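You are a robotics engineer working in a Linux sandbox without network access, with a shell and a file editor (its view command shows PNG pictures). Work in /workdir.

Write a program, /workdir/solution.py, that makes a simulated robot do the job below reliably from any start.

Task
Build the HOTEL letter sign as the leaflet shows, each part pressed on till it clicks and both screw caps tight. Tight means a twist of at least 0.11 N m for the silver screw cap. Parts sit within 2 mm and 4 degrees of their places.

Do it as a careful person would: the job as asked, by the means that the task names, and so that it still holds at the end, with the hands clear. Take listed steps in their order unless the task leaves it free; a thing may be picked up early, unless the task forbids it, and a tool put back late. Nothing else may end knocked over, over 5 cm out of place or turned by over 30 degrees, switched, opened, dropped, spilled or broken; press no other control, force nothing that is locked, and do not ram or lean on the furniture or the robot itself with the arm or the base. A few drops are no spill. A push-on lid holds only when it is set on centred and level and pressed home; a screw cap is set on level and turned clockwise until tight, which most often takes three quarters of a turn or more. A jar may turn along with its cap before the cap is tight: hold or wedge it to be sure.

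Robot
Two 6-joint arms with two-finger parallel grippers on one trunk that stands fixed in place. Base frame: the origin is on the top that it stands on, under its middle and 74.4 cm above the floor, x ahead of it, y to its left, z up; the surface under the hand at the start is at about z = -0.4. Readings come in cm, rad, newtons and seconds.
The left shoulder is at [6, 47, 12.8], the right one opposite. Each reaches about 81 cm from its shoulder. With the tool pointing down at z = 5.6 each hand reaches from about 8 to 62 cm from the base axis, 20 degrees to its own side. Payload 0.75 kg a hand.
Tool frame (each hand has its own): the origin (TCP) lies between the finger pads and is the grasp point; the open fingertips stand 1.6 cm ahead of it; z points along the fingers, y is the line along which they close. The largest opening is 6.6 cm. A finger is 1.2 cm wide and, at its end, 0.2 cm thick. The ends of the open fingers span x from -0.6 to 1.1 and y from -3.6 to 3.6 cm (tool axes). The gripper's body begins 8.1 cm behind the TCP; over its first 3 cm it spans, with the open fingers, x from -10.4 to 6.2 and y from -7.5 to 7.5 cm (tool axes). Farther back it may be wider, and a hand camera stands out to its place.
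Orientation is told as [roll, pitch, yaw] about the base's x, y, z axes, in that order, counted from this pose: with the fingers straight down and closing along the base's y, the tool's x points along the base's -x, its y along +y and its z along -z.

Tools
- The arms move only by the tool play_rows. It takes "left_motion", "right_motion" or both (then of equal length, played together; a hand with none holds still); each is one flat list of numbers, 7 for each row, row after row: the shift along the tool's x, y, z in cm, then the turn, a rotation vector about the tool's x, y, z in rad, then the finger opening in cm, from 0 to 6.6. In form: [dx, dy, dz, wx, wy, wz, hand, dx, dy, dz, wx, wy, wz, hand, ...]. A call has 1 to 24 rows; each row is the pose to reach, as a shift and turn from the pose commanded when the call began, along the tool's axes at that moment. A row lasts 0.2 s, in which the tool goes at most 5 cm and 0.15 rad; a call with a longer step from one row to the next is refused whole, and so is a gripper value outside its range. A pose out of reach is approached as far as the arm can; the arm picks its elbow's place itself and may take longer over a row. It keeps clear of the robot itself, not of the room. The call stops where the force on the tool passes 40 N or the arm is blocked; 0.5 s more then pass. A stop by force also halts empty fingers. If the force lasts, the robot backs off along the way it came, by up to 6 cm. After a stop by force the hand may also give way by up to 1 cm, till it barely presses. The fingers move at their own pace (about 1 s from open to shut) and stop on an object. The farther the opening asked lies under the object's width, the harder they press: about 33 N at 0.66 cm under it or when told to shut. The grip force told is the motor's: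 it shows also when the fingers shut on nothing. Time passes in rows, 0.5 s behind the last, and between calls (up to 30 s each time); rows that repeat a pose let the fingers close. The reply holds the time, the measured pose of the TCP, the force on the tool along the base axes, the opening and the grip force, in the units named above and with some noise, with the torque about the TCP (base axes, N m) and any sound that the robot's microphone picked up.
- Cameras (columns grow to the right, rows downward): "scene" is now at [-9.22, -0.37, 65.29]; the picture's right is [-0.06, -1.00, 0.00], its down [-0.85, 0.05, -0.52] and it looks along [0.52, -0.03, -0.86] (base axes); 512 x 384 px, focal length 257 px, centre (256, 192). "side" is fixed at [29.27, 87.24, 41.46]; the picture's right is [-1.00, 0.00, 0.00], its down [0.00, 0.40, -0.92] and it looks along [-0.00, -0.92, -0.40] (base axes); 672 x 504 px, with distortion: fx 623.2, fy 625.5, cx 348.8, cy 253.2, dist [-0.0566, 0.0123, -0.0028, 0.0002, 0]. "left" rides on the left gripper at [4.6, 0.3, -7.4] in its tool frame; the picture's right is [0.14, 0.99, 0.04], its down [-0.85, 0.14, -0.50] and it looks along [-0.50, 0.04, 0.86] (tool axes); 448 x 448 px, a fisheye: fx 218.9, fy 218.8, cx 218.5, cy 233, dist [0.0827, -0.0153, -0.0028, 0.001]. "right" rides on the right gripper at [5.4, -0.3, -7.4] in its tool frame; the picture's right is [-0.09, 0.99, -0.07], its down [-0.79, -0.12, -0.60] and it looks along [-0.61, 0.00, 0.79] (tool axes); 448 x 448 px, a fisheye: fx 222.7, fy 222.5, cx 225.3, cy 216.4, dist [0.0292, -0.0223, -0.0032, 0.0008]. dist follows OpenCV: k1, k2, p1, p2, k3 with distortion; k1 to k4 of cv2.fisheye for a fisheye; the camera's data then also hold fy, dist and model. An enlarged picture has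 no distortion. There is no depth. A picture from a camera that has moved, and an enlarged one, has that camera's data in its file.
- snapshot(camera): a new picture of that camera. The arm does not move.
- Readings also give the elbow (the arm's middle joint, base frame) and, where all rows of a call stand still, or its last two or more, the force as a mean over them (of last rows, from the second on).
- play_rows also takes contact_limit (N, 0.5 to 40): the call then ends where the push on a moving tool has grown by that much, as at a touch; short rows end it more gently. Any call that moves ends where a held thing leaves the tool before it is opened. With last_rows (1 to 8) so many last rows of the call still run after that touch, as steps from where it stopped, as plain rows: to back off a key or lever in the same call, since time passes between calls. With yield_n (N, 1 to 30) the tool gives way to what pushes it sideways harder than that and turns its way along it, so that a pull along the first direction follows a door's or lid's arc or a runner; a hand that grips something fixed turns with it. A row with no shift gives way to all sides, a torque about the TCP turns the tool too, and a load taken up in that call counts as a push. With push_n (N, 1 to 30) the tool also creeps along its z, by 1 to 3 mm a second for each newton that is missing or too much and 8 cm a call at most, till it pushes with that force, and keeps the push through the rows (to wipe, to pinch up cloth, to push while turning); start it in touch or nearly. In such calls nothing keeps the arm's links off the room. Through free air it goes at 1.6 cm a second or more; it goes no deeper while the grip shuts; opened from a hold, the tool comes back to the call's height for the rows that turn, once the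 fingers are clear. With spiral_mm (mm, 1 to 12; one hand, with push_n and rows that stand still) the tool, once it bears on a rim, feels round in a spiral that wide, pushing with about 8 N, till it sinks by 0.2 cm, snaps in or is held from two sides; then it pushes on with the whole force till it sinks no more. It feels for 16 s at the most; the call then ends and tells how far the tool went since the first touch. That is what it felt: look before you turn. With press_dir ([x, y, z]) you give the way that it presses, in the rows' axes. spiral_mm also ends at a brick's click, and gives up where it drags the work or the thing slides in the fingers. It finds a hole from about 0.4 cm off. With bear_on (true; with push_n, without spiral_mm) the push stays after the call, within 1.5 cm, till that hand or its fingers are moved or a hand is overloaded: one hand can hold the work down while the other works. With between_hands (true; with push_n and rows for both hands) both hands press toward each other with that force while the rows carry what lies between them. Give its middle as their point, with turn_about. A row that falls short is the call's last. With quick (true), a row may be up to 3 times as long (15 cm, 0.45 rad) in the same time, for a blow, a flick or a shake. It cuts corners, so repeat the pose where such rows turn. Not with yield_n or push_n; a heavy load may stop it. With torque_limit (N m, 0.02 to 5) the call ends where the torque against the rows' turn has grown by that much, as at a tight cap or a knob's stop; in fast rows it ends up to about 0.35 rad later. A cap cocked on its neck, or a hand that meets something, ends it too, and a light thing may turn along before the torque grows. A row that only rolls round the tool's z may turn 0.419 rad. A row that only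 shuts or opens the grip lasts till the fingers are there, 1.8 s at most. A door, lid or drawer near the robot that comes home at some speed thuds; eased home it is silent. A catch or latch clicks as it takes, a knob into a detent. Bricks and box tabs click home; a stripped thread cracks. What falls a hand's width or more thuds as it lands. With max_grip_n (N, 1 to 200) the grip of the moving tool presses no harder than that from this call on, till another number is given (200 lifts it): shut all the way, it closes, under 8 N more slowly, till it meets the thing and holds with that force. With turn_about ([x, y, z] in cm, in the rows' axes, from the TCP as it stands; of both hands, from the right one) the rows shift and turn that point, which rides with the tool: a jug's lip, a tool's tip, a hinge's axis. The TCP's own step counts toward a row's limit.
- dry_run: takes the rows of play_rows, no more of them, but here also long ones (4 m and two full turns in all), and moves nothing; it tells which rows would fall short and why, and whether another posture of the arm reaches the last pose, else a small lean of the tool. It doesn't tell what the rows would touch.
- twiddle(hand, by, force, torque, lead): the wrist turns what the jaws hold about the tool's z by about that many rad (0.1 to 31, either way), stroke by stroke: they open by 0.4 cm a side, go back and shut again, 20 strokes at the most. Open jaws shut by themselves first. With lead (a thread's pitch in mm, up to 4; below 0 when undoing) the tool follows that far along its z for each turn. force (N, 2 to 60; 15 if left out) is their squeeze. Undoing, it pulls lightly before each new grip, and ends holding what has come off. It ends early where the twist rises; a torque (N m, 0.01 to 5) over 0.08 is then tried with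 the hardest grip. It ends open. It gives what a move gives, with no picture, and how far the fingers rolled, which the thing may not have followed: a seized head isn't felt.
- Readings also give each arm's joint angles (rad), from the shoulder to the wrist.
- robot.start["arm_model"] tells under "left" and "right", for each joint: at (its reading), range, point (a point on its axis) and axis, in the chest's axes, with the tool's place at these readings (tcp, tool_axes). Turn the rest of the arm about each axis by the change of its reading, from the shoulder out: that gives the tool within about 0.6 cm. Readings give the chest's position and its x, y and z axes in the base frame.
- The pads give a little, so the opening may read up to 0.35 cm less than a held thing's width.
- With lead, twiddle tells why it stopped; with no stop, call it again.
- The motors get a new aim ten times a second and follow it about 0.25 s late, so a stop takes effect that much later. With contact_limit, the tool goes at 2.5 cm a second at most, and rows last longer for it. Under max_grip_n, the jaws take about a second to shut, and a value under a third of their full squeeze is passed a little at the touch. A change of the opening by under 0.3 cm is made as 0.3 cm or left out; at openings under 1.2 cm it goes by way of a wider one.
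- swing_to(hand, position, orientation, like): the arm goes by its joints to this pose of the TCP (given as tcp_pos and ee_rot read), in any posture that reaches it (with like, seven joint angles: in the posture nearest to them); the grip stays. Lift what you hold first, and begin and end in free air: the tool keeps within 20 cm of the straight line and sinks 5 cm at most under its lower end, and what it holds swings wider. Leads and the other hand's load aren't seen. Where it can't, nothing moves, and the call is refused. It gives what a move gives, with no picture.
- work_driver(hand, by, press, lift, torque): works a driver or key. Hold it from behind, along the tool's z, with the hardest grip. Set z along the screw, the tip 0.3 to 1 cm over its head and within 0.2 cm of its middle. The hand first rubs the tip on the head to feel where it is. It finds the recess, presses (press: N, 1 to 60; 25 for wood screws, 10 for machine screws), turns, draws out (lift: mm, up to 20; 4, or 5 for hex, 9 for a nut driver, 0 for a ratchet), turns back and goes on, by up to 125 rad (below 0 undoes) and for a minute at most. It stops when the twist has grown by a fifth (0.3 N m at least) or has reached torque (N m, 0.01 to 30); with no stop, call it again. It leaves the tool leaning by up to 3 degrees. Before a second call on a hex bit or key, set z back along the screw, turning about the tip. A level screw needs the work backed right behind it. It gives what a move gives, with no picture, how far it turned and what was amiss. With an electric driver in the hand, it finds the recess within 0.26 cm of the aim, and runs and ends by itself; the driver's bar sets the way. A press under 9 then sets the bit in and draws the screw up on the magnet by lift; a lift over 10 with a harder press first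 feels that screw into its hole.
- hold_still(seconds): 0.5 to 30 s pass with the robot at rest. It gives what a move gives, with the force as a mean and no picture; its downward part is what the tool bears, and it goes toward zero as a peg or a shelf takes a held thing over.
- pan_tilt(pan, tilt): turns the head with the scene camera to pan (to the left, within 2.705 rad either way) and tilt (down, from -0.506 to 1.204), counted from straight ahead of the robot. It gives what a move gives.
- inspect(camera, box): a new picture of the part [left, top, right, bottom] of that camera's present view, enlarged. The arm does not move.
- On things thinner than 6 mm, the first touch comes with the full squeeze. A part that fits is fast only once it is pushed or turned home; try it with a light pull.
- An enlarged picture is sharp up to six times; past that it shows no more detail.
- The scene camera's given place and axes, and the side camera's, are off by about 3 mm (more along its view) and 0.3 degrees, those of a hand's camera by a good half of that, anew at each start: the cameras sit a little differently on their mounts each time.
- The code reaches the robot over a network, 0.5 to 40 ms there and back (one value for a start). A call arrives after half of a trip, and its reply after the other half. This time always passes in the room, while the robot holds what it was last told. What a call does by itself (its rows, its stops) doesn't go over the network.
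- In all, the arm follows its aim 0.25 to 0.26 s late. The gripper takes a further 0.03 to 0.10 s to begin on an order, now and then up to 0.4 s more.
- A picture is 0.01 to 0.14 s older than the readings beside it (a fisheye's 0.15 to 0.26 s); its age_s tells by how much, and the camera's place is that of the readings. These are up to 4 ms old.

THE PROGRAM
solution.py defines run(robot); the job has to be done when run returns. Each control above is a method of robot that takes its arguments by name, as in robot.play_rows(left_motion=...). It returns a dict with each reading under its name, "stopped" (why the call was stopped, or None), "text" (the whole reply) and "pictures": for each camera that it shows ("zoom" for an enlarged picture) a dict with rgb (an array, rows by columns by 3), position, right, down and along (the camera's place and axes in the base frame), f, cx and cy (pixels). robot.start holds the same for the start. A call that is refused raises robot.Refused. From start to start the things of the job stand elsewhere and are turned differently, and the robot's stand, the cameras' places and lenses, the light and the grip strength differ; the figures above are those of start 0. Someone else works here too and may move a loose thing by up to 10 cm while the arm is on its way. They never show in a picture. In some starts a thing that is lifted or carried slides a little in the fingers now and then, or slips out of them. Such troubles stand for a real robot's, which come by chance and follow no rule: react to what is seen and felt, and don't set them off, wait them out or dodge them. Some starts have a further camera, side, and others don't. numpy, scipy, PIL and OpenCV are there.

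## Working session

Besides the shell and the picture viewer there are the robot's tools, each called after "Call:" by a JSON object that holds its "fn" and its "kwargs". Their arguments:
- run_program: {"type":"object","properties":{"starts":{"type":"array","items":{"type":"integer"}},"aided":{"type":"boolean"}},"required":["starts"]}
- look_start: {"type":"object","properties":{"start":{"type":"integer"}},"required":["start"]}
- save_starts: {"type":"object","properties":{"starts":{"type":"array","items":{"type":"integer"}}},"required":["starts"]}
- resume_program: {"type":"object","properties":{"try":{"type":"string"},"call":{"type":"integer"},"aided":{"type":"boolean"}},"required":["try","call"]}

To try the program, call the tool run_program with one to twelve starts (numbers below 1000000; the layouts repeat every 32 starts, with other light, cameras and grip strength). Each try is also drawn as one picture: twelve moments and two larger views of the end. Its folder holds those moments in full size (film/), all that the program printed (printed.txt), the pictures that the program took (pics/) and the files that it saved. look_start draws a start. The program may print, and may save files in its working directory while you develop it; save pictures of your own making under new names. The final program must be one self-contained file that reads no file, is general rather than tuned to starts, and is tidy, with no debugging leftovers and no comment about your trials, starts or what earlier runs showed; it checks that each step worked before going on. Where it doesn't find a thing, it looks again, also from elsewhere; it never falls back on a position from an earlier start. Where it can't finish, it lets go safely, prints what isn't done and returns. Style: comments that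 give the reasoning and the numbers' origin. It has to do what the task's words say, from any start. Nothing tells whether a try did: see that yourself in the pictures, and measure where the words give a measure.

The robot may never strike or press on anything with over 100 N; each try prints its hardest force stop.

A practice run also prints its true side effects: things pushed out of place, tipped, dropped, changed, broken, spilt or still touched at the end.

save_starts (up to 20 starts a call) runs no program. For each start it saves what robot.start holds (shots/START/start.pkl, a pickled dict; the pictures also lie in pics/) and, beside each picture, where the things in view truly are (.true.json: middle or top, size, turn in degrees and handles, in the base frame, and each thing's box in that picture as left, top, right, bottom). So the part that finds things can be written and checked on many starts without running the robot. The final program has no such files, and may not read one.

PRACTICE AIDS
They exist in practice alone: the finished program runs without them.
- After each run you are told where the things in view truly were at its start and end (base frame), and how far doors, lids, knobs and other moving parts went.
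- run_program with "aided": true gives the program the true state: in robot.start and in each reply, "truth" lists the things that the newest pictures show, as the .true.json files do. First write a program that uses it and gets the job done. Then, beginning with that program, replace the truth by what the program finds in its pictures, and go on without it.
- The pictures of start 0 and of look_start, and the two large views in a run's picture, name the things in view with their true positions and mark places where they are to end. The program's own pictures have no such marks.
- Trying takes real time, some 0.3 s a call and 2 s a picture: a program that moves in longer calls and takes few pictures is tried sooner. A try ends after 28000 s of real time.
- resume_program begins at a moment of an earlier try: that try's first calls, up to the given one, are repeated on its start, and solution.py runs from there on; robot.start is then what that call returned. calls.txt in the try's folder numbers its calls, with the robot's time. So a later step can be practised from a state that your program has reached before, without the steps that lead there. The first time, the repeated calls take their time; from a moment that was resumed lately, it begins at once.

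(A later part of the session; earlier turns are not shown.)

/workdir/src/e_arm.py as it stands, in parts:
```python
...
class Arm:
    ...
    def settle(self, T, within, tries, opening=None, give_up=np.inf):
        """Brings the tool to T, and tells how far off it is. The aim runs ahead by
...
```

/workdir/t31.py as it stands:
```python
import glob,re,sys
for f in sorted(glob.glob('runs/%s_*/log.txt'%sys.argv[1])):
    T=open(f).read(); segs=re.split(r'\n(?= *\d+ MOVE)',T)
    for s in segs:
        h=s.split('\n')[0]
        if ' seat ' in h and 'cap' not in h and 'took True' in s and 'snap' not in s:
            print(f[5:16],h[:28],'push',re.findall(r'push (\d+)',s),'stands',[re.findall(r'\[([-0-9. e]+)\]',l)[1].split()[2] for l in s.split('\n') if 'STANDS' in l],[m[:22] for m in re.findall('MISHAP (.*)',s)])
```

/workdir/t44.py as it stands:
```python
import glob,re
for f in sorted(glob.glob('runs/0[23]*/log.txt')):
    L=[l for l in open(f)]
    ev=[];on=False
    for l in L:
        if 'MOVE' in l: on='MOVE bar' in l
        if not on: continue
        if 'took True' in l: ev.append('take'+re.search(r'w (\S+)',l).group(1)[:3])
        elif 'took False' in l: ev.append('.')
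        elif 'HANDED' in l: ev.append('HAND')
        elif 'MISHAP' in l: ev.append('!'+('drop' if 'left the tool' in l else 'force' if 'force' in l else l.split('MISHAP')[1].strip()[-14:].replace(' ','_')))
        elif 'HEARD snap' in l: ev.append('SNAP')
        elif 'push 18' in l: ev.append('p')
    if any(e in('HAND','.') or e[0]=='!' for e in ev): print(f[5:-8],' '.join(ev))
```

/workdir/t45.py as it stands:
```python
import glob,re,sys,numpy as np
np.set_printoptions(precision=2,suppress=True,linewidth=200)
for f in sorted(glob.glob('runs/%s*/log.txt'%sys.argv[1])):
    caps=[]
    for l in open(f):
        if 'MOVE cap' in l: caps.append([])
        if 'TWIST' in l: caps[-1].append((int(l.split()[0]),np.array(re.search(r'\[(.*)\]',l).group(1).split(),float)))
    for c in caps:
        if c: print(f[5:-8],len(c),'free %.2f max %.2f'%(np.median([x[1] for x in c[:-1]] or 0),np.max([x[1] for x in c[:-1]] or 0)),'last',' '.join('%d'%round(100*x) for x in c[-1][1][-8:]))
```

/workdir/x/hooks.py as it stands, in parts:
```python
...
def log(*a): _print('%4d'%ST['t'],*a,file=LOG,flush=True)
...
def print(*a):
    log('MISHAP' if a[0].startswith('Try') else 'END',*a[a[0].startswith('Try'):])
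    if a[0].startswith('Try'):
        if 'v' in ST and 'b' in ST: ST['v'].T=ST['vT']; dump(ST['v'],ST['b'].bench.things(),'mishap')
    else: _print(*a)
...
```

Call:
{"fn": "run_program", "kwargs": {"starts": [102,104,105,106,107,108,109,110,111,112,113,114]}}

```text
start 102: the program ran to its end; ended at 1335 s after 764 calls; force stops 0; side effects: none; picture: runs/034_start102/film.png
truly, at the start (base frame, cm): grey light module middle [48.8, 32.0, 0.9], turned -147.0 degrees; grey light module middle [49.7, 21.6, 1.0], turned 167.0 degrees; grey light module middle [50.1, 10.7, 1.0], turned -61.0 degrees; grey light module middle [47.4, 7.7, 0.9], turned -147.0 degrees; grey light module middle [53.0, -6.0, 0.9], turned 121.0 degrees; white letter h block middle [41.5, 5.1, 1.6], turned -162.0 degrees; white letter o block middle [41.3, 21.9, 1.6], turned -124.0 degrees; white letter t block middle [41.5, 13.5, 1.6], turned -91.0 degrees; white letter e block middle [45.1, -2.3, 1.6], turned -72.0 degrees; white letter l block middle [30.5, 34.2, 1.6], turned 14.0 degrees; yellow letter h face middle [47.2, -34.1, 0.8], turned -179.0 degrees; yellow letter o face middle [42.9, -12.3, 0.8], turned 88.0 degrees; yellow letter t face middle [45.8, -24.0, 0.8], turned 22.0 degrees; yellow letter e face middle [28.5, -39.5, 0.8], turned -174.0 degrees; yellow letter l face middle [36.9, -40.1, 0.8], turned -89.0 degrees; red light bar middle [50.3, -19.7, 1.1], turned 89.0 degrees
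truly, at the end (base frame, cm): grey light module middle [31.2, -18.0, 1.7], turned 96.0 degrees; grey light module middle [28.9, 5.1, 1.7], turned -84.0 degrees; grey light module middle [28.2, 12.8, 1.7], turned 96.0 degrees; grey light module middle [30.4, -10.3, 1.7], turned 96.0 degrees; grey light module middle [29.9, -4.4, 1.7], turned -84.0 degrees; white letter h block middle [28.4, 10.9, 2.8], turned -84.0 degrees; white letter o block middle [29.1, 3.3, 2.8], turned -84.0 degrees; white letter t block middle [29.9, -4.4, 2.8], turned -84.0 degrees; white letter e block middle [30.6, -12.1, 2.8], turned -84.0 degrees; white letter l block middle [31.3, -19.8, 2.8], turned -84.0 degrees; yellow letter h face middle [28.4, 10.9, 4.2], turned 96.0 degrees; yellow letter o face middle [29.1, 3.3, 4.2], turned -84.0 degrees; yellow letter t face middle [29.9, -4.4, 4.2], turned -84.0 degrees; yellow letter e face middle [30.6, -12.1, 4.2], turned -83.0 degrees; yellow letter l face middle [31.3, -19.8, 4.2], turned -84.0 degrees; red light bar middle [23.7, -5.0, 1.8], turned 96.0 degrees
The sign is built.

start 104: the program ran to its end; ended at 1213 s after 701 calls; force stops 0; side effects: none; picture: runs/034_start104/film.png
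truly, at the start (base frame, cm): grey light module middle [58.2, 50.6, 1.6], turned 43.0 degrees; grey light module middle [56.0, 38.7, 1.6], turned 99.0 degrees; grey light module middle [54.3, 32.8, 1.6], turned -95.0 degrees; grey light module middle [55.4, 20.1, 1.6], turned -6.0 degrees; grey light module middle [50.2, 17.9, 1.6], turned -146.0 degrees; white letter h block middle [44.1, 26.5, 2.2], turned -97.0 degrees; white letter o block middle [42.5, 17.9, 2.2], turned -139.0 degrees; white letter t block middle [41.6, 52.9, 2.2], turned 137.0 degrees; white letter e block middle [44.3, 43.1, 2.2], turned -104.0 degrees; white letter l block middle [46.1, 35.2, 2.2], turned 89.0 degrees; yellow letter h face middle [43.8, 8.8, 1.4], turned 81.0 degrees; yellow letter o face middle [40.9, 0.5, 1.4], turned 61.0 degrees; yellow letter t face middle [34.5, -17.6, 1.4], turned -23.0 degrees; yellow letter e face middle [20.5, -14.2, 1.4], turned 134.0 degrees; yellow letter l face middle [40.1, -7.1, 1.4], turned -97.0 degrees; red light bar middle [51.4, 1.4, 1.7], turned 83.0 degrees
truly, at the end (base frame, cm): grey light module middle [33.0, 35.4, 2.3], turned 84.0 degrees; grey light module middle [30.8, 12.9, 2.3], turned -95.0 degrees; grey light module middle [31.4, 18.6, 2.3], turned -95.0 degrees; grey light module middle [30.1, 5.4, 2.3], turned -95.0 degrees; grey light module middle [32.3, 27.9, 2.3], turned 85.0 degrees; white letter h block middle [32.8, 33.6, 3.3], turned -95.0 degrees; white letter o block middle [32.1, 26.1, 3.3], turned -94.0 degrees; white letter t block middle [31.4, 18.6, 3.3], turned -95.0 degrees; white letter e block middle [30.7, 11.1, 3.3], turned -94.0 degrees; white letter l block middle [29.9, 3.6, 3.3], turned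 -95.0 degrees; yellow letter h face middle [32.8, 33.6, 4.7], turned 85.0 degrees; yellow letter o face middle [32.1, 26.1, 4.7], turned -94.0 degrees; yellow letter t face middle [31.4, 18.6, 4.7], turned -95.0 degrees; yellow letter e face middle [30.7, 11.1, 4.7], turned -94.0 degrees; yellow letter l face middle [29.9, 3.6, 4.7], turned -95.0 degrees; red light bar middle [25.4, 19.2, 2.4], turned -95.0 degrees
The sign is built.

start 105: the program ran to its end; ended at 1534 s after 840 calls; force stops 0; side effects: none; picture: runs/034_start105/film.png
truly, at the start (base frame, cm): grey light module middle [50.8, 19.1, 1.1], turned -6.0 degrees; grey light module middle [44.9, 19.5, 1.1], turned -85.0 degrees; grey light module middle [52.1, 12.6, 1.1], turned -99.0 degrees; grey light module middle [50.4, 4.5, 1.1], turned 137.0 degrees; grey light module middle [53.3, -3.9, 1.1], turned 177.0 degrees; white letter h block middle [42.9, 6.2, 1.8], turned 6.0 degrees; white letter o block middle [42.4, -1.9, 1.8], turned -85.0 degrees; white letter t block middle [47.4, 36.1, 1.7], turned -46.0 degrees; white letter e block middle [56.5, 32.7, 1.8], turned 104.0 degrees; white letter l block middle [44.5, 15.5, 1.8], turned 82.0 degrees; yellow letter h face middle [39.8, -25.8, 1.0], turned -91.0 degrees; yellow letter o face middle [43.3, -10.2, 1.0], turned -159.0 degrees; yellow letter t face middle [23.2, -33.3, 1.0], turned -145.0 degrees; yellow letter e face middle [41.9, -18.6, 1.0], turned 89.0 degrees; yellow letter l face middle [32.6, -36.1, 1.0], turned 165.0 degrees; red light bar middle [50.4, -18.5, 1.3], turned 66.0 degrees
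truly, at the end (base frame, cm): grey light module middle [31.0, 7.9, 1.9], turned -93.0 degrees; grey light module middle [30.1, -6.8, 1.9], turned 87.0 degrees; grey light module middle [30.5, -1.2, 1.9], turned -93.0 degrees; grey light module middle [29.7, -14.2, 1.9], turned 87.0 degrees; grey light module middle [31.4, 15.3, 1.9], turned -93.0 degrees; white letter h block middle [31.3, 13.6, 2.9], turned 88.0 degrees; white letter o block middle [30.9, 6.2, 2.9], turned 87.0 degrees; white letter t block middle [30.5, -1.2, 2.9], turned -93.0 degrees; white letter e block middle [30.0, -8.6, 2.9], turned -94.0 degrees; white letter l block middle [29.6, -16.0, 2.9], turned -94.0 degrees; yellow letter h face middle [31.3, 13.6, 4.2], turned 88.0 degrees; yellow letter o face middle [30.9, 6.2, 4.2], turned 87.0 degrees; yellow letter t face middle [30.5, -1.2, 4.2], turned -93.0 degrees; yellow letter e face middle [30.0, -8.6, 4.2], turned -94.0 degrees; yellow letter l face middle [29.6, -16.0, 4.2], turned -94.0 degrees; red light bar middle [24.6, -0.9, 2.0], turned -93.0 degrees
The sign is built.

start 106: the program ran to its end; ended at 1516 s after 888 calls; force stops 0; side effects: none; picture: runs/034_start106/film.png
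truly, at the start (base frame, cm): grey light module middle [47.1, 33.2, 0.4], turned -135.0 degrees; grey light module middle [48.0, 17.0, 1.3], turned 37.0 degrees; grey light module middle [50.0, 6.3, 1.2], turned 58.0 degrees; grey light module middle [48.4, -0.6, 1.3], turned 112.0 degrees; grey light module middle [47.4, -8.7, 1.2], turned 159.0 degrees; white letter h block middle [39.7, 2.5, 1.9], turned 83.0 degrees; white letter o block middle [37.6, -5.5, 1.9], turned -36.0 degrees; white letter t block middle [53.6, 22.1, 1.7], turned -107.0 degrees; white letter e block middle [39.1, 10.7, 1.9], turned 73.0 degrees; white letter l block middle [36.5, 23.9, 1.9], turned 105.0 degrees; yellow letter h face middle [44.3, -45.0, 0.8], turned -159.0 degrees; yellow letter o face middle [21.7, -38.8, 1.1], turned -115.0 degrees; yellow letter t face middle [39.0, -13.6, 1.1], turned 86.0 degrees; yellow letter e face middle [33.9, -35.8, 1.1], turned 132.0 degrees; yellow letter l face middle [38.3, -22.8, 1.1], turned 151.0 degrees; red light bar middle [46.1, -24.1, 1.4], turned 78.0 degrees
truly, at the end (base frame, cm): grey light module middle [27.8, -11.5, 2.0], turned 89.0 degrees; grey light module middle [28.2, 10.2, 2.0], turned -91.0 degrees; grey light module middle [27.7, -18.8, 2.0], turned -92.0 degrees; grey light module middle [28.1, 3.0, 2.0], turned 89.0 degrees; grey light module middle [27.9, -6.0, 2.0], turned -91.0 degrees; white letter h block middle [28.2, 8.5, 3.0], turned -91.0 degrees; white letter o block middle [28.0, 1.3, 3.0], turned -91.0 degrees; white letter t block middle [27.9, -6.0, 3.0], turned -91.0 degrees; white letter e block middle [27.8, -13.3, 3.0], turned -91.0 degrees; white letter l block middle [27.6, -20.5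, 3.0], turned -92.0 degrees; yellow letter h face middle [28.2, 8.5, 4.3], turned 89.0 degrees; yellow letter o face middle [28.0, 1.3, 4.3], turned -91.0 degrees; yellow letter t face middle [27.9, -6.0, 4.3], turned -91.0 degrees; yellow letter e face middle [27.8, -13.3, 4.3], turned -92.0 degrees; yellow letter l face middle [27.6, -20.5, 4.3], turned -92.0 degrees; red light bar middle [22.1, -5.9, 2.1], turned -91.0 degrees
The sign is built.

start 107: the program ran to its end; ended at 1551 s after 893 calls; force stops 0; side effects: none; picture: runs/034_start107/film.png
truly, at the start (base frame, cm): grey light module middle [39.6, 31.6, 0.1], turned 160.0 degrees; grey light module middle [50.1, 12.2, 1.1], turned 71.0 degrees; grey light module middle [50.5, 7.2, 1.1], turned -56.0 degrees; grey light module middle [51.5, -13.3, 0.9], turned -110.0 degrees; grey light module middle [49.9, -5.5, 1.1], turned 41.0 degrees; white letter h block middle [43.6, -0.5, 1.6], turned 76.0 degrees; white letter o block middle [42.3, -9.0, 1.6], turned 165.0 degrees; white letter t block middle [53.4, 30.1, 0.8], turned -63.0 degrees; white letter e block middle [43.7, 8.3, 1.6], turned 87.0 degrees; white letter l block middle [44.4, 17.5, 1.6], turned 20.0 degrees; yellow letter h face middle [42.1, -16.9, 0.8], turned 89.0 degrees; yellow letter o face middle [47.1, -41.4, 0.8], turned 26.0 degrees; yellow letter t face middle [24.8, -37.8, 0.8], turned 141.0 degrees; yellow letter e face middle [41.9, -24.9, 0.8], turned 76.0 degrees; yellow letter l face middle [33.0, -36.7, 0.8], turned 24.0 degrees; red light bar middle [51.4, -25.5, 1.2], turned 84.0 degrees
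truly, at the end (base frame, cm): grey light module middle [30.6, 0.5, 1.7], turned 88.0 degrees; grey light module middle [30.8, 7.8, 1.7], turned 88.0 degrees; grey light module middle [30.4, -8.5, 1.7], turned 88.0 degrees; grey light module middle [30.1, -21.4, 1.7], turned -91.0 degrees; white letter h block middle [30.8, 6.1, 2.8], turned -92.0 degrees; white letter o block middle [30.6, -1.2, 2.8], turned 89.0 degrees; white letter t block middle [30.4, -8.5, 2.8], turned -92.0 degrees; white letter e block middle [30.3, -15.9, 2.8], turned -92.0 degrees; white letter l block middle [30.1, -23.2, 2.8], turned -92.0 degrees; yellow letter h face middle [30.8, 6.1, 4.0], turned -93.0 degrees; yellow letter o face middle [30.6, -1.2, 4.0], turned 89.0 degrees; yellow letter t face middle [30.4, -8.5, 4.0], turned -92.0 degrees; yellow letter e face middle [30.3, -15.9, 4.0], turned -92.0 degrees; yellow letter l face middle [30.1, -23.2, 4.0], turned -92.0 degrees; red light bar middle [24.6, -8.4, 1.8], turned -91.0 degrees; silver screw cap middle [24.3, -28.7, 2.2], turned -50.0 degrees
The sign is built.

start 108: the program ran to its end; ended at 1380 s after 798 calls; force stops 0; side effects: none; picture: runs/034_start108/film.png
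truly, at the start (base frame, cm): grey light module middle [45.5, 40.6, 0.2], turned -43.0 degrees; grey light module middle [45.3, 25.3, 1.2], turned -71.0 degrees; grey light module middle [45.8, 17.1, 1.2], turned 133.0 degrees; grey light module middle [49.4, 9.3, 1.2], turned -40.0 degrees; grey light module middle [46.3, 1.8, 1.2], turned -30.0 degrees; white letter h block middle [38.7, 8.2, 1.8], turned 93.0 degrees; white letter o block middle [36.0, 34.3, 1.8], turned 85.0 degrees; white letter t block middle [37.1, 16.7, 1.8], turned 166.0 degrees; white letter e block middle [38.6, 0.4, 1.8], turned 95.0 degrees; white letter l block middle [37.0, 26.6, 1.8], turned 103.0 degrees; yellow letter h face middle [38.8, -30.6, 1.0], turned 137.0 degrees; yellow letter o face middle [39.3, -9.0, 1.0], turned 163.0 degrees; yellow letter t face middle [41.7, -40.9, 0.5], turned 70.0 degrees; yellow letter e face middle [21.5, -36.0, 1.0], turned -122.0 degrees; yellow letter l face middle [42.1, -20.9, 1.0], turned 159.0 degrees; red light bar middle [50.6, -12.9, 1.3], turned 100.0 degrees
truly, at the end (base frame, cm): grey light module middle [27.8, -6.9, 1.9], turned 96.0 degrees; grey light module middle [26.4, 8.2, 1.9], turned 96.0 degrees; grey light module middle [25.7, 15.7, 1.9], turned -84.0 degrees; grey light module middle [27.3, -1.1, 1.9], turned 96.0 degrees; grey light module middle [28.6, -14.4, 1.9], turned -84.0 degrees; white letter h block middle [25.9, 13.9, 3.0], turned 97.0 degrees; white letter o block middle [26.6, 6.4, 3.0], turned 97.0 degrees; white letter t block middle [27.3, -1.1, 3.0], turned -84.0 degrees; white letter e block middle [28.0, -8.7, 3.0], turned -84.0 degrees; white letter l block middle [28.7, -16.2, 3.0],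 turned -84.0 degrees; yellow letter h face middle [25.9, 13.9, 4.3], turned -83.0 degrees; yellow letter o face middle [26.6, 6.4, 4.3], turned -83.0 degrees; yellow letter t face middle [27.3, -1.1, 4.3], turned -84.0 degrees; yellow letter e face middle [28.0, -8.7, 4.3], turned -83.0 degrees; yellow letter l face middle [28.7, -16.2, 4.3], turned -84.0 degrees; red light bar middle [21.3, -1.7, 2.0], turned -84.0 degrees
The sign is built.

start 109: the program ran to its end; ended at 1462 s after 816 calls; force stops 0; side effects: none; picture: runs/034_start109/film.png
truly, at the start (base frame, cm): grey light module middle [44.7, 33.4, 0.5], turned 132.0 degrees; grey light module middle [46.3, 16.6, 1.5], turned 163.0 degrees; grey light module middle [50.1, -1.1, 1.4], turned 65.0 degrees; grey light module middle [51.1, -14.2, 1.4], turned -173.0 degrees; grey light module middle [48.9, -5.4, 1.4], turned -175.0 degrees; white letter h block middle [41.1, 1.4, 2.1], turned 81.0 degrees; white letter o block middle [40.1, -6.6, 2.1], turned -134.0 degrees; white letter t block middle [33.4, 32.8, 1.7], turned 158.0 degrees; white letter e block middle [42.9, 10.3, 2.1], turned -155.0 degrees; white letter l block middle [30.7, 22.7, 2.1], turned 65.0 degrees; yellow letter h face middle [21.8, -41.6, 1.3], turned -87.0 degrees; yellow letter o face middle [33.7, -40.2, 1.3], turned -177.0 degrees; yellow letter t face middle [40.6, -14.6, 1.3], turned 120.0 degrees; yellow letter e face middle [41.0, -22.7, 1.3], turned 92.0 degrees; yellow letter l face middle [40.1, -31.7, 1.3], turned -170.0 degrees; red light bar middle [47.7, -22.9, 1.6], turned 95.0 degrees
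truly, at the end (base frame, cm): grey light module middle [28.1, -7.1, 2.2], turned -86.0 degrees; grey light module middle [27.2, 9.4, 2.2], turned -87.0 degrees; grey light module middle [28.8, -20.2, 2.2], turned 93.0 degrees; grey light module middle [27.6, 2.0, 2.2], turned -87.0 degrees; grey light module middle [28.4, -12.8, 2.2], turned 93.0 degrees; white letter h block middle [27.3, 7.7, 3.2], turned -87.0 degrees; white letter o block middle [27.7, 0.3, 3.2], turned 93.0 degrees; white letter t block middle [28.1, -7.1, 3.2], turned -85.0 degrees; white letter e block middle [28.5, -14.5, 3.2], turned -86.0 degrees; white letter l block middle [28.9, -21.9, 3.2], turned -86.0 degrees; yellow letter h face middle [27.3, 7.7, 4.5], turned -87.0 degrees; yellow letter o face middle [27.7, 0.3, 4.5], turned 94.0 degrees; yellow letter t face middle [28.1, -7.1, 4.5], turned -85.0 degrees; yellow letter e face middle [28.5, -14.5, 4.5], turned -85.0 degrees; yellow letter l face middle [28.9, -21.9, 4.5], turned -85.0 degrees; red light bar middle [22.2, -7.4, 2.3], turned 93.0 degrees
The sign is built.

start 110: the program ran to its end; ended at 1472 s after 861 calls; force stops 0; side effects: none; picture: runs/034_start110/film.png
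truly, at the start (base frame, cm): grey light module middle [48.2, 31.8, 1.1], turned 24.0 degrees; grey light module middle [46.9, 15.3, 1.1], turned 77.0 degrees; grey light module middle [50.6, 6.3, 1.1], turned 24.0 degrees; grey light module middle [48.4, 0.4, 1.1], turned -9.0 degrees; grey light module middle [50.5, -5.4, 1.1], turned -137.0 degrees; white letter h block middle [38.9, 4.4, 1.7], turned -87.0 degrees; white letter o block middle [39.2, -3.4, 1.7], turned -77.0 degrees; white letter t block middle [38.7, 13.1, 1.7], turned 107.0 degrees; white letter e block middle [37.0, 21.7, 1.7], turned 19.0 degrees; white letter l block middle [40.7, 29.8, 1.7], turned 68.0 degrees; yellow letter h face middle [44.6, -41.0, 0.9], turned 57.0 degrees; yellow letter o face middle [42.0, -29.4, 0.9], turned 127.0 degrees; yellow letter t face middle [43.8, -18.7, 0.9], turned 99.0 degrees; yellow letter e face middle [34.2, -44.6, 0.6], turned 153.0 degrees; yellow letter l face middle [40.5, -12.2, 0.9], turned -93.0 degrees; red light bar middle [51.1, -20.7, 1.2], turned 85.0 degrees
truly, at the end (base frame, cm): grey light module middle [27.8, 4.3, 1.8], turned 96.0 degrees; grey light module middle [26.9, 11.8, 1.8], turned -83.0 degrees; grey light module middle [28.8, -5.1, 1.8], turned 96.0 degrees; grey light module middle [30.3, -18.4, 1.8], turned 96.0 degrees; grey light module middle [29.5, -10.8, 1.8], turned -84.0 degrees; white letter h block middle [27.1, 10.0, 2.9], turned -83.0 degrees; white letter o block middle [28.0, 2.5, 2.9], turned -84.0 degrees; white letter t block middle [28.8, -5.1, 2.9], turned -84.0 degrees; white letter e block middle [29.7, -12.6, 2.9], turned -83.0 degrees; white letter l block middle [30.5, -20.2, 2.9],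 turned -85.0 degrees; yellow letter h face middle [27.1, 10.0, 4.2], turned 97.0 degrees; yellow letter o face middle [28.0, 2.5, 4.2], turned 96.0 degrees; yellow letter t face middle [28.8, -5.1, 4.2], turned -83.0 degrees; yellow letter e face middle [29.7, -12.6, 4.2], turned -83.0 degrees; yellow letter l face middle [30.5, -20.2, 4.2], turned -85.0 degrees; red light bar middle [22.8, -5.8, 1.9], turned -84.0 degrees
The sign is built.

start 111: the program ran to its end; ended at 1508 s after 858 calls; force stops 1, the hardest at 45 N; side effects: none; picture: runs/034_start111/film.png
truly, at the start (base frame, cm): grey light module middle [42.2, 31.5, 0.9], turned -102.0 degrees; grey light module middle [45.6, 15.0, 0.9], turned -145.0 degrees; grey light module middle [43.0, 12.7, 0.9], turned 7.0 degrees; grey light module middle [43.7, -19.9, 0.9], turned 12.0 degrees; grey light module middle [41.8, 18.1, 0.9], turned -74.0 degrees; white letter h block middle [37.5, 5.8, 1.5], turned 174.0 degrees; white letter o block middle [37.8, -2.1, 1.5], turned 89.0 degrees; white letter t block middle [35.5, 32.9, 1.5], turned -25.0 degrees; white letter e block middle [50.1, 25.0, 1.1], turned 2.0 degrees; white letter l block middle [32.7, 19.3, 1.5], turned 152.0 degrees; yellow letter h face middle [42.5, -45.8, -0.1], turned -26.0 degrees; yellow letter o face middle [37.4, -11.2, 0.7], turned -140.0 degrees; yellow letter t face middle [37.6, -18.4, 0.7], turned 95.0 degrees; yellow letter e face middle [30.7, -43.0, 0.4], turned 174.0 degrees; yellow letter l face middle [37.8, -35.9, 0.7], turned -98.0 degrees; red light bar middle [47.8, -17.3, 1.1], turned 103.0 degrees
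truly, at the end (base frame, cm): grey light module middle [24.7, -2.9, 1.6], turned -87.0 degrees; grey light module middle [25.0, -8.6, 1.6], turned -87.0 degrees; grey light module middle [23.6, 13.7, 1.6], turned -86.0 degrees; grey light module middle [25.5, -16.0, 1.6], turned -87.0 degrees; grey light module middle [24.1, 6.3, 1.6], turned 94.0 degrees; white letter h block middle [23.7, 11.9, 2.7], turned -86.0 degrees; white letter o block middle [24.2, 4.5, 2.7], turned 93.0 degrees; white letter t block middle [24.7, -2.9, 2.7], turned -87.0 degrees; white letter e block middle [25.1, -10.4, 2.7], turned -87.0 degrees; white letter l block middle [25.6, -17.8, 2.7], turned -87.0 degrees; yellow letter h face middle [23.7, 11.9, 4.0], turned -86.0 degrees; yellow letter o face middle [24.2, 4.5, 4.0], turned 93.0 degrees; yellow letter t face middle [24.7, -2.9, 4.0], turned -87.0 degrees; yellow letter e face middle [25.1, -10.4, 4.0], turned -88.0 degrees; yellow letter l face middle [25.6, -17.8, 4.0], turned -87.0 degrees; red light bar middle [18.8, -3.3, 1.7], turned -86.0 degrees
The sign is built.

start 112: the program ran to its end; ended at 1553 s after 882 calls; force stops 0; side effects: none; picture: runs/034_start112/film.png
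truly, at the start (base frame, cm): grey light module middle [48.9, 31.1, 1.4], turned -82.0 degrees; grey light module middle [48.4, 16.7, 1.5], turned -170.0 degrees; grey light module middle [46.3, 9.0, 1.4], turned -22.0 degrees; grey light module middle [44.8, 18.1, 1.4], turned -10.0 degrees; grey light module middle [51.5, 7.1, 1.4], turned -84.0 degrees; white letter h block middle [42.3, 25.5, 2.1], turned 171.0 degrees; white letter o block middle [41.6, 5.1, 2.1], turned 56.0 degrees; white letter t block middle [43.5, -1.9, 2.1], turned 105.0 degrees; white letter e block middle [38.9, 37.3, 1.2], turned -99.0 degrees; white letter l block middle [41.0, 13.0, 2.1], turned 71.0 degrees; yellow letter h face middle [49.9, -36.2, 1.3], turned -33.0 degrees; yellow letter o face middle [43.3, -9.8, 1.3], turned -49.0 degrees; yellow letter t face middle [44.5, -27.7, 1.3], turned -26.0 degrees; yellow letter e face middle [34.1, -43.6, 0.9], turned -107.0 degrees; yellow letter l face middle [42.4, -19.7, 1.3], turned -86.0 degrees; red light bar middle [51.4, -19.5, 1.6], turned 114.0 degrees
truly, at the end (base frame, cm): grey light module middle [30.4, -3.7, 2.2], turned 95.0 degrees; grey light module middle [29.2, 12.6, 2.2], turned 94.0 degrees; grey light module middle [29.7, 5.3, 2.2], turned 94.0 degrees; grey light module middle [31.4, -16.6, 2.2], turned 95.0 degrees; grey light module middle [30.8, -9.3, 2.2], turned 95.0 degrees; white letter h block middle [29.3, 10.9, 3.2], turned -85.0 degrees; white letter o block middle [29.9, 3.6, 3.2], turned 95.0 degrees; white letter t block middle [30.4, -3.7, 3.2], turned -85.0 degrees; white letter e block middle [31.0, -11.0, 3.2], turned -84.0 degrees; white letter l block middle [31.5, -18.3, 3.2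], turned -84.0 degrees; yellow letter h face middle [29.3, 10.9, 4.5], turned 95.0 degrees; yellow letter o face middle [29.9, 3.6, 4.5], turned -85.0 degrees; yellow letter t face middle [30.4, -3.7, 4.5], turned -84.0 degrees; yellow letter e face middle [31.0, -11.0, 4.5], turned -83.0 degrees; yellow letter l face middle [31.5, -18.3, 4.5], turned -83.0 degrees; red light bar middle [24.6, -4.2, 2.3], turned 94.0 degrees
The sign is built.

start 113: the program ran to its end; ended at 1269 s after 730 calls; force stops 0; side effects: none; picture: runs/034_start113/film.png
truly, at the start (base frame, cm): grey light module middle [47.3, 25.3, 1.1], turned -53.0 degrees; grey light module middle [48.7, 17.3, 1.1], turned -100.0 degrees; grey light module middle [48.0, 12.1, 1.1], turned -137.0 degrees; grey light module middle [47.9, 5.2, 1.1], turned -44.0 degrees; grey light module middle [49.7, -8.8, 1.1], turned 166.0 degrees; white letter h block middle [39.9, 3.0, 1.7], turned 2.0 degrees; white letter o block middle [41.7, -4.9, 1.7], turned -91.0 degrees; white letter t block middle [42.8, 34.7, 1.3], turned -104.0 degrees; white letter e block middle [39.9, 21.8, 1.7], turned 53.0 degrees; white letter l block middle [40.4, 11.6, 1.7], turned 104.0 degrees; yellow letter h face middle [33.1, -45.1, 0.6], turned 145.0 degrees; yellow letter o face middle [47.9, -39.7, 0.9], turned 95.0 degrees; yellow letter t face middle [20.0, -35.3, 0.9], turned -115.0 degrees; yellow letter e face middle [40.2, -14.9, 0.9], turned -82.0 degrees; yellow letter l face middle [39.4, -23.0, 0.9], turned 98.0 degrees; red light bar middle [48.3, -22.0, 1.2], turned 97.0 degrees
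truly, at the end (base frame, cm): grey light module middle [27.7, 3.8, 1.8], turned -88.0 degrees; grey light module middle [27.4, 11.3, 1.8], turned 92.0 degrees; grey light module middle [28.1, -11.2, 1.8], turned -88.0 degrees; grey light module middle [27.9, -5.5, 1.8], turned -88.0 degrees; grey light module middle [28.4, -18.8, 1.8], turned -88.0 degrees; white letter h block middle [27.5, 9.6, 2.9], turned 92.0 degrees; white letter o block middle [27.7, 2.0, 2.9], turned -88.0 degrees; white letter t block middle [27.9, -5.5, 2.9], turned -88.0 degrees; white letter e block middle [28.2, -13.0, 2.9], turned -88.0 degrees; white letter l block middle [28.4, -20.6, 2.9], turned -88.0 degrees; yellow letter h face middle [27.5, 9.6, 4.2], turned 92.0 degrees; yellow letter o face middle [27.7, 2.0, 4.2], turned 93.0 degrees; yellow letter t face middle [27.9, -5.5, 4.2], turned -88.0 degrees; yellow letter e face middle [28.2, -13.0, 4.2], turned -87.0 degrees; yellow letter l face middle [28.4, -20.6, 4.2], turned -88.0 degrees; red light bar middle [22.0, -5.7, 1.9], turned -88.0 degrees
The sign is built.

start 114: the program ran to its end; ended at 1372 s after 773 calls; force stops 0; side effects: none; picture: runs/034_start114/film.png
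truly, at the start (base frame, cm): grey light module middle [38.2, 33.0, 1.0], turned -1.0 degrees; grey light module middle [50.5, 24.0, 1.1], turned 106.0 degrees; grey light module middle [50.9, 16.5, 1.0], turned -58.0 degrees; grey light module middle [49.5, 7.0, 1.1], turned -126.0 degrees; grey light module middle [52.4, -2.1, 1.0], turned 142.0 degrees; white letter h block middle [47.0, 35.6, 1.7], turned -151.0 degrees; white letter o block middle [42.5, 1.3, 1.7], turned 44.0 degrees; white letter t block middle [42.3, 8.7, 1.7], turned -90.0 degrees; white letter e block middle [37.4, 40.9, 1.3], turned -1.0 degrees; white letter l block middle [42.3, 18.3, 1.7], turned 13.0 degrees; yellow letter h face middle [44.1, -24.1, 0.9], turned 14.0 degrees; yellow letter o face middle [43.8, -15.3, 0.9], turned -94.0 degrees; yellow letter t face middle [22.2, -29.2, 0.9], turned -10.0 degrees; yellow letter e face middle [43.4, -8.0, 0.9], turned 92.0 degrees; yellow letter l face middle [46.7, -35.4, 0.9], turned -153.0 degrees; red light bar middle [50.3, -15.5, 1.2], turned 89.0 degrees
truly, at the end (base frame, cm): grey light module middle [29.9, -12.6, 1.7], turned -90.0 degrees; grey light module middle [30.2, 17.4, 1.7], turned -90.0 degrees; grey light module middle [30.0, 0.6, 1.7], turned -90.0 degrees; grey light module middle [30.1, 9.9, 1.7], turned -90.0 degrees; grey light module middle [30.0, -5.1, 1.7], turned 90.0 degrees; white letter h block middle [30.2, 15.6, 2.8], turned -89.0 degrees; white letter o block middle [30.1, 8.1, 2.8], turned 90.0 degrees; white letter t block middle [30.0, 0.6, 2.8], turned -91.0 degrees; white letter e block middle [30.0, -6.9, 2.8], turned -89.0 degrees; white letter l block middle [29.9, -14.4, 2.8],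 turned -89.0 degrees; yellow letter h face middle [30.2, 15.6, 4.1], turned 91.0 degrees; yellow letter o face middle [30.1, 8.1, 4.1], turned 90.0 degrees; yellow letter t face middle [30.0, 0.6, 4.1], turned -90.0 degrees; yellow letter e face middle [30.0, -6.9, 4.1], turned -89.0 degrees; yellow letter l face middle [29.9, -14.4, 4.1], turned -89.0 degrees; red light bar middle [24.1, 0.6, 1.9], turned -90.0 degrees
The sign is built.
```

```bash
cd /workdir && cat > chk <<'E'
#!/bin/bash
./ms $1; python3 t31.py $1; python3 t44.py | grep ^$1; for d in runs/$1_*; do echo -n "$(( $(grep -c 'HEARD.*snap' $d/log.txt) - $(grep -c 'HEARD.*pop' $d/log.txt) )) "; done; echo; python3 t45.py $1 | awk '{printf "%s:%s,%s ",$2,$(NF-1),$NF}'; echo
E
chmod +x chk; ./chk 034; ./lg 034_start107 'MOVE mod|MOVE block|HEARD|MISHAP' | cut -c1-120 | head -50
```

```text
102: 890 has just been moved|
104: 
105: 
106: 712 l:held thing left the tool|1001 r:held thing left the too|1293 l:held thing left the too|
107: 1058 isn't where it was|1290 l:held thing left the too|
108: 537 a fitted part has come loo|
109: 
110: 1178 l:held thing left the too|1209 l:held thing left the too|
111: 72 has just been moved|737 r:held thing left the tool|1163 l:45 N |
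112: 785 a fitted part has come loo|883 a fitted part has come loo|
113: 900 isn't where it was|
114: 
034_start11  722 MOVE face O right [ 37. push [] stands [] ['stopped in row 6 (righ']
034_start107 !t_where_it_was take1.0 SNAP
034_start109 . . take1.0 SNAP p
034_start113 !t_where_it_was take1.0 SNAP p
16 16 16 16 16 16 16 16 16 16 16 16 
5:24,35 5:14,30 4:20,32 5:20,35 5:21,28 5:30,23 5:30,27 5:30,27 5:18,32 6:20,24 5:21,28 5:21,30 5:25,28 5:23,27 6:15,28 5:23,32 6:29,33 5:23,24 5:12,30 6:31,18 4:30,26 4:23,28 4:26,35 4:25,34 
 50 MOVE module left [49.8 12.8 1.12] -> [30.39 .96 1.7] seat lean 0 0 w 3.77 cost 1.2 wall 115
 93 HEARD snap None [-.4 -1.3 23.6]
 95 MOVE module left [50.2 7.84 1.12] -> [30.59 8.3 1.7] seat lean 10 10 w 1.13 cost 2.8 wall 206
 139 HEARD snap None [-.5 -3.1 18.6]
 141 MOVE module right [49.58 -4.98 1.12] -> [30.97 -2.63 2.14] stage lean 20 20 w 3.77 cost 3.9 wall 295
 175 MOVE module right [30.76 -2.6 2.14] -> [29.78 -21.07 1.7] seat lean 0 0 w 1.13 cost .1 wall 348
 218 HEARD snap None [1.3 .7 19.8]
 220 MOVE module left [39.2 32.26 .25] -> [26.64 3.61 2.07] stage lean 0 0 w 3.77 cost 6.9 wall 440
 247 MOVE module right [26.71 3.54 2.07] -> [31.97 -16.97 2.54] stage lean 30 40 w 3.77 cost 4.3 wall 483
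 287 MOVE module right [31.96 -16.88 2.14] -> [29.99 -13.73 1.7] seat lean 0 0 w 1.13 cost .1 wall 535
 330 HEARD snap None [1.5 .8 16.9]
 332 MOVE module right [51.13 -12.82 1.05] -> [29.98 -17.61 2.54] stage lean 20 50 w 3.77 cost 6.8 wall 636
 361 MOVE module right [30.06 -17.68 2.14] -> [30.14 -8.13 1.7] seat lean 0 0 w 1.13 cost .1 wall 674
 399 HEARD snap None [2.1 .3 21.7]
 401 MOVE block O right [41.92 -8.44 1.52] -> [30.34 -.78 2.54] seat lean 0 0 w 5.27 cost .2 wall 750
 450 HEARD snap None [4.3 5.8 26.9]
 452 MOVE block H left [43.21 .12 1.52] -> [30.54 6.56 2.54] seat lean 10 10 w 5.27 cost 2.0 wall 833
 527 HEARD snap None [-.3 -.7 22.9]
 530 MOVE block L left [44.07 18.16 1.52] -> [15.62 -.61 .7] stage lean 0 0 w 1.79 cost 4.7 wall 969
 558 MOVE block L right [15.7 -.55 .7] -> [29.74 -22.82 2.54] seat lean 0 0 w 1.79 cost 1.5 wall 1004
 604 HEARD snap None [3.3 .2 16.9]
 607 MOVE block E left [43.32 8.9 1.52] -> [15.14 1.55 .7] stage lean 0 0 w 4.71 cost 3.0 wall 1081
 638 MOVE block E right [15.15 1.75 .7] -> [29.94 -15.47 2.54] seat lean 0 0 w 4.71 cost .3 wall 1118
 690 HEARD snap None [1.2 1.4 23.6]
 692 MOVE block T left [53.07 30.76 .72] -> [15.62 -.61 .7] stage lean 0 0 w 1.79 cost 2.7 wall 1195
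 720 MOVE block T right [15.68 -.53 .7] -> [30.14 -8.13 2.54] seat lean 0 0 w 1.79 cost .2 wall 1226
 785 HEARD snap None [2.4 2.6 23.7]
 829 HEARD snap None [1.4 1.3 22.8]
 874 HEARD snap None [1.8 1.6 15.3]
 927 HEARD snap None [5.1 3.2 25.7]
 971 HEARD snap None [-.2 .3 22]
1048 HEARD snap None [-1.3 .1 17.8]
1058 MISHAP the part isn't where it was
1107 HEARD snap None [1.6 -14.9 14.2]
1290 HEARD None stopped in row 4 (left hand): the held thing left the tool; the commanded pose is now the measured one [
1290 MISHAP stopped in row 4 (left hand): the held thing left the tool; the commanded pose is now the measured one
```

```bash
cd /workdir && ./seg 034_start111 1110 1260 | cut -c1-150; echo; ./seg 034_start110 1120 1260 | cut -c1-150; echo; ./seg 034_start112 740 920 | cut -c1-130
```

```text
1111 TWIST [-.06 -.01 -.02 0 0 -.01 .06 .09 .11 .07 .07 .04] w 1.98
1122 #121 look .94/424 [-.14 .04 -.01] STANDS .77 [-.01 -.06 .28 .01 .01 -0]
1129 settle off .81
1147 TWIST [.09 .1 .02 .08 .1 .08 .06 .08 .05 .03 .05 .06] w .00
1157 #122 look .94/433 [-0 .06 -0] STANDS .76 [-.01 -.04 .25 .01 .01 -0]
1163 HEARD None stopped in row 3 (left hand): the force on the tool passed its limit at 45 N (the readings are from after the stop); th
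1163 MISHAP stopped in row 3 (left hand): the force on the tool passed its limit at 45 N (the readings are from after the stop); the co
1172 #123 SURVEY missing [] scale .955 [23.24 -3.9 1.5]
1184 #124 look .95/422 [.08 -.11 .01] STANDS .73 [-.01 -.07 .29 .02 -.01 0]
1204 TWIST [.09 .1 .02 .07 .08 .06 .13 .03 .04 .09 .08 .09] w 1.98
1215 #125 look .94/408 [.01 -.06 -.02] STANDS .85 [.01 -.09 .24 .01 -.01 -0]
1239 TWIST [.07 .06 .08 .08 .07 .08 .1 .04 .11 .06 .1 .09] w 1.98
1250 #126 look .95/406 [-.02 -.04 -.03] STANDS .86 [0 -.09 .14 .02 0 -0]

1124 TWIST [.1 .13 .02 .05 .08 .06 .09 .07 .06 .07 .05 .04] w 2.00
1135 #118 look .96/341 [.03 0 -.01] STANDS .88 [.01 -.03 .09 .02 -.01 -0]
1155 TWIST [.07 .11 .04 .09 .07 .07 .04 .07 .05 .05 .25 .19] w 2.00
1165 #119 look .96/340 [0 -.01 .01] STANDS .90 [.02 -.05 .06 .01 0 0]
1178 HEARD None stopped in row 4 (left hand): the held thing left the tool; the commanded pose is now the measured one [-.6 1 .3]
1178 MISHAP stopped in row 4 (left hand): the held thing left the tool; the commanded pose is now the measured one
1184 #120 SURVEY missing [] scale .976 [28.02 -5.45 1.5]
1197 #121 look .97/369 [-.07 .04 .03] STANDS .90 [.02 -.04 .06 .01 -.01 -0]
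1209 HEARD None stopped in row 4 (left hand): the held thing left the tool; the commanded pose is now the measured one [-.6 .7 -.2]
1209 MISHAP stopped in row 4 (left hand): the held thing left the tool; the commanded pose is now the measured one
1216 #122 SURVEY missing [] scale .976 [27.92 -5.34 1.5]
1229 #123 look .96/321 [-.03 -.01 -0] STANDS .91 [.02 -.05 .06 .02 -0 -0]
1249 TWIST [0 -.03 .03 .19 .23 .21 .21 .17 .16 .31 .15 .28] w 2.03
1251 #124 look .96/405 [-.01 .03 .01] STANDS .89 [0 -0 .01 0 -.02 -0]
1251 MOVE cap left [22.94 26.26 1.1] -> [15.68 -1.58 .33] stage lean 0 0 w 2.08 cost 2.6 wall 2093
1255 #125 look .89/503 [-0 -.12 -.09] part .85 [-.14 -.11 .02 0 -0 0] 

 750 #79 look .94/583 [.12 -.06 .05] part .98 [0 -.07 .01 -0 -0 -0] 
 761 #80 look .93/386 [.07 -0 .03] took True .98 w 1.67 miss [-.04 .14 -.01]
 765 #81 look .96/469 [-.04 -.08 -.01] hold .92 [-.03 -.01 .04 -.01 -.01 0] w 1.67
 768 #82 look .95/431 [.01 .04 -0] hold .99 [-.01 -0 -0 0 0 0] w 1.67
 773 lower [-.01 -.03 .84 0 0 -0] [-.01 .04 .27 -.01 -.01 0] [-.1 -1 2.2]
 778 #83 look .97/379 [-.01 0 -.01] STANDS .99 [.05 .01 .13 0 0 .01]
 783 lower [-1.9 -2.6 6.9]
 784 push 18 [30.54 -18.69 3.65] [.2 2 18.9]
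 785 HEARD snap pop None [-.5 2.6 21.3]
 785 MISHAP a fitted part has come loose
 788 HEARD snap None [-.3 .4 -3]
 793 #84 SURVEY missing [] scale .935 [28.69 -4.48 1.5]
 793 MOVE block E left [38.51 36.47 .72] -> [15.44 -2.25 .7] stage lean 0 0 w 4.68 cost 3.0 wall 1316
 798 #85 look .78/93 [.01 -.02 .02] part .97 [.04 .03 .01 0 -0 0] 
 806 #86 look .78/120 [-0 -.07 .06] took True .95 w 4.59 miss [-.17 -.06 -.1]
 810 #87 look .91/731 [.06 .1 .07] hold .94 [-.02 .02 -0 -0 -0 0] w 4.59
 815 lower [-.3 4.6 6.9]
 819 MOVE block E right [15.5 -2.27 .7] -> [30.51 -11.66 2.53] seat lean 0 0 w 4.68 cost .4 wall 1345
 829 #88 look .95/472 [.19 -.11 .02] part .96 [.02 -.11 .01 0 -0 0] 
 840 #89 look .90/366 [-.03 .02 .14] took True .96 w 4.59 miss [-.06 .08 -.02]
 844 #90 look .92/574 [-.07 -.07 0] hold .88 [.11 -.01 -.05 -.02 .01 -0] w 4.59
 847 #91 look .94/418 [.05 -.03 -.01] hold .96 [-0 0 -0 -0 0 -0] w 4.59
 855 lower [-.15 -.12 .89 0 0 0] [-.13 -.08 .88 -0 -0 0] [-3.3 -4.1 11.8]
 858 #92 look .96/472 [-.04 .01 0] hold .96 [-0 -0 0 0 0 0] w 4.59
 867 lower [-0 -0 1.01 -0 -0 0] [.04 -.06 .13 -.01 -.01 -0] [-.9 -1 2]
 875 #93 look .90/709 [.01 -.05 -.06] STANDS 1.00 [.01 -.05 .1 -0 -0 0]
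 880 lower [-2.1 -2.7 10.6]
 881 HEARD snap None [-2.3 1.4 17.6]
 881 push 18 [30.52 -11.26 3.56] [-2.3 1.4 17.6]
 883 HEARD pop None [-.1 -.8 -1.2]
 883 MISHAP a fitted part has come loose
 884 HEARD snap None [-.3 -1.2 .8]
 889 #94 SURVEY missing [] scale .935 [28.7 -4.47 1.51]
 889 MOVE face T right [43.96 -28.2 .96] -> [30 -4.38 4.03] seat lean 0 0 w 1.78 cost .1 wall 1457
 896 #95 look .94/755 [-.12 -.12 .13] part .96 [-.01 -.02 -0 -0 -0 0] 
 905 #96 look .92/464 [-0 .03 .01] took True .98 w 1.67 miss [-.08 .06 -.09]
 909 #97 look .92/881 [-.01 0 -.08] hold .97 [-.01 -.02 -.03 -0 .01 .01] w 1.67
 914 #98 look .89/718 [-.01 -.03 -.03] hold .98 [-0 0 0 -0 0 -0] w 1.67
 920 lower [-.05 .03 .59 0 0 -0] [.03 -.04 .08 -.01 -.01 -0] [-1.3 -3.6 4.2]
```

```bash
cd /workdir && cat > t46.py <<'E'
import glob,re,sys,numpy as np
np.set_printoptions(precision=0,suppress=True,linewidth=200)
n=0
for f in sorted(glob.glob('runs/03[1-9]*/log.txt')):
    on=False; L=open(f).readlines()
    for i,l in enumerate(L):
        if 'MOVE' in l: on='MOVE cap' in l
        if not on: continue
        n+='TWIST' in l
        if 'settle off' in l or 'TWIST' in l and float(l.split()[-1])<1.7: print(f[5:-8],l.strip()[:5],l.strip()[-16:],'after STANDS' if 'STANDS' in L[i-1] else '')
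print(n)
S=np.loadtxt('runs/034_start111/settle.txt')
for r in S[(S[:,0]>1120)&(S[:,0]<1230)]: print(int(r[0]),int(r[3]),r[4:10]*100,r[10:16]*1000,r[16:22]*1000)
E
python3 t46.py; ./crop 034_start111 121 122 124
```

```text
032_start103 1177  08  0.29] w 1.17 after STANDS
034_start111 1074   settle off 0.38 
034_start111 1129   settle off 0.81 after STANDS
034_start111 1147  .05 0.06] w 0.00 
451
1125 0 [-119.   27.  196.   -0.   91. -260.] [0. 0. 0. 0. 0. 0.] [  8. -21. -12.   3.  14.   7.]
1127 1 [-119.   27.  196.   -0.   91. -260.] [-5. 14.  8. -2. -9. -5.] [  5. -24.  -9.   1.   4.   0.]
1129 2 [-119.   27.  196.   -0.   91. -260.] [ -7.  24.  11.  -2. -11.  -5.] [  3. -18. -15.  -0.   6.   3.]
1160 0 [-119.   27.  196.   -0.   91. -260.] [0. 0. 0. 0. 0. 0.] [ 11. -24. -10.   1.  16.  10.]
1162 1 [-119.   27.  196.   -0.   91. -260.] [ -7.  16.   7.  -1. -10.  -6.] [ 11. -27.  -6.   1.   9.   4.]
1165 2 [-119.   27.  196.   -0.   91. -260.] [  8. -12.  -2.   5.  14.  -0.] [  8. -25. -10.   7.  13.  -2.]
1166 3 [-119.   27.  196.   -0.   91. -260.] [  7. -93. -63.   7. 135.  -2.] [ 11. -88. -67.   7. 134.   2.]
1172 4 [-119.   27.  196.   -0.   91. -260.] [1242. -600. -195.    1.  810. 2653.] [1237. -601. -184.    4.  801. 2645.]
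1178 5 [-119.   27.  196.   -0.   91. -260.] [  -9.  -54.  -65.   -4.  116. 3700.] [  -2.  -70.  -68.   -5.  122. 3701.]
1184 6 [-119.   27.  196.   -0.   91. -260.] [  2. -28. -25.   0.  54.  -0.] [  1. -25. -27.   1.  47.   7.]
1187 0 [-119.   27.  196.   -0.   91. -260.] [0. 0. 0. 0. 0. 0.] [-0. -1. -1. -0.  0. -1.]
1218 0 [-119.   27.  197.   -0.   91. -260.] [0. 0. 0. 0. 0. 0.] [ 0. -0.  5.  3. -1. -4.]
1220 1 [-119.   27.  197.   -0.   91. -260.] [-0.  0. -3. -2.  0.  2.] [ 2.  6. -7. -0. -5.  6.]
1222 2 [-119.   27.  197.   -0.   91. -260.] [-1. -2. -0. -2.  2.  0.] [ 0. -3.  4. -3.  0.  1.]
```

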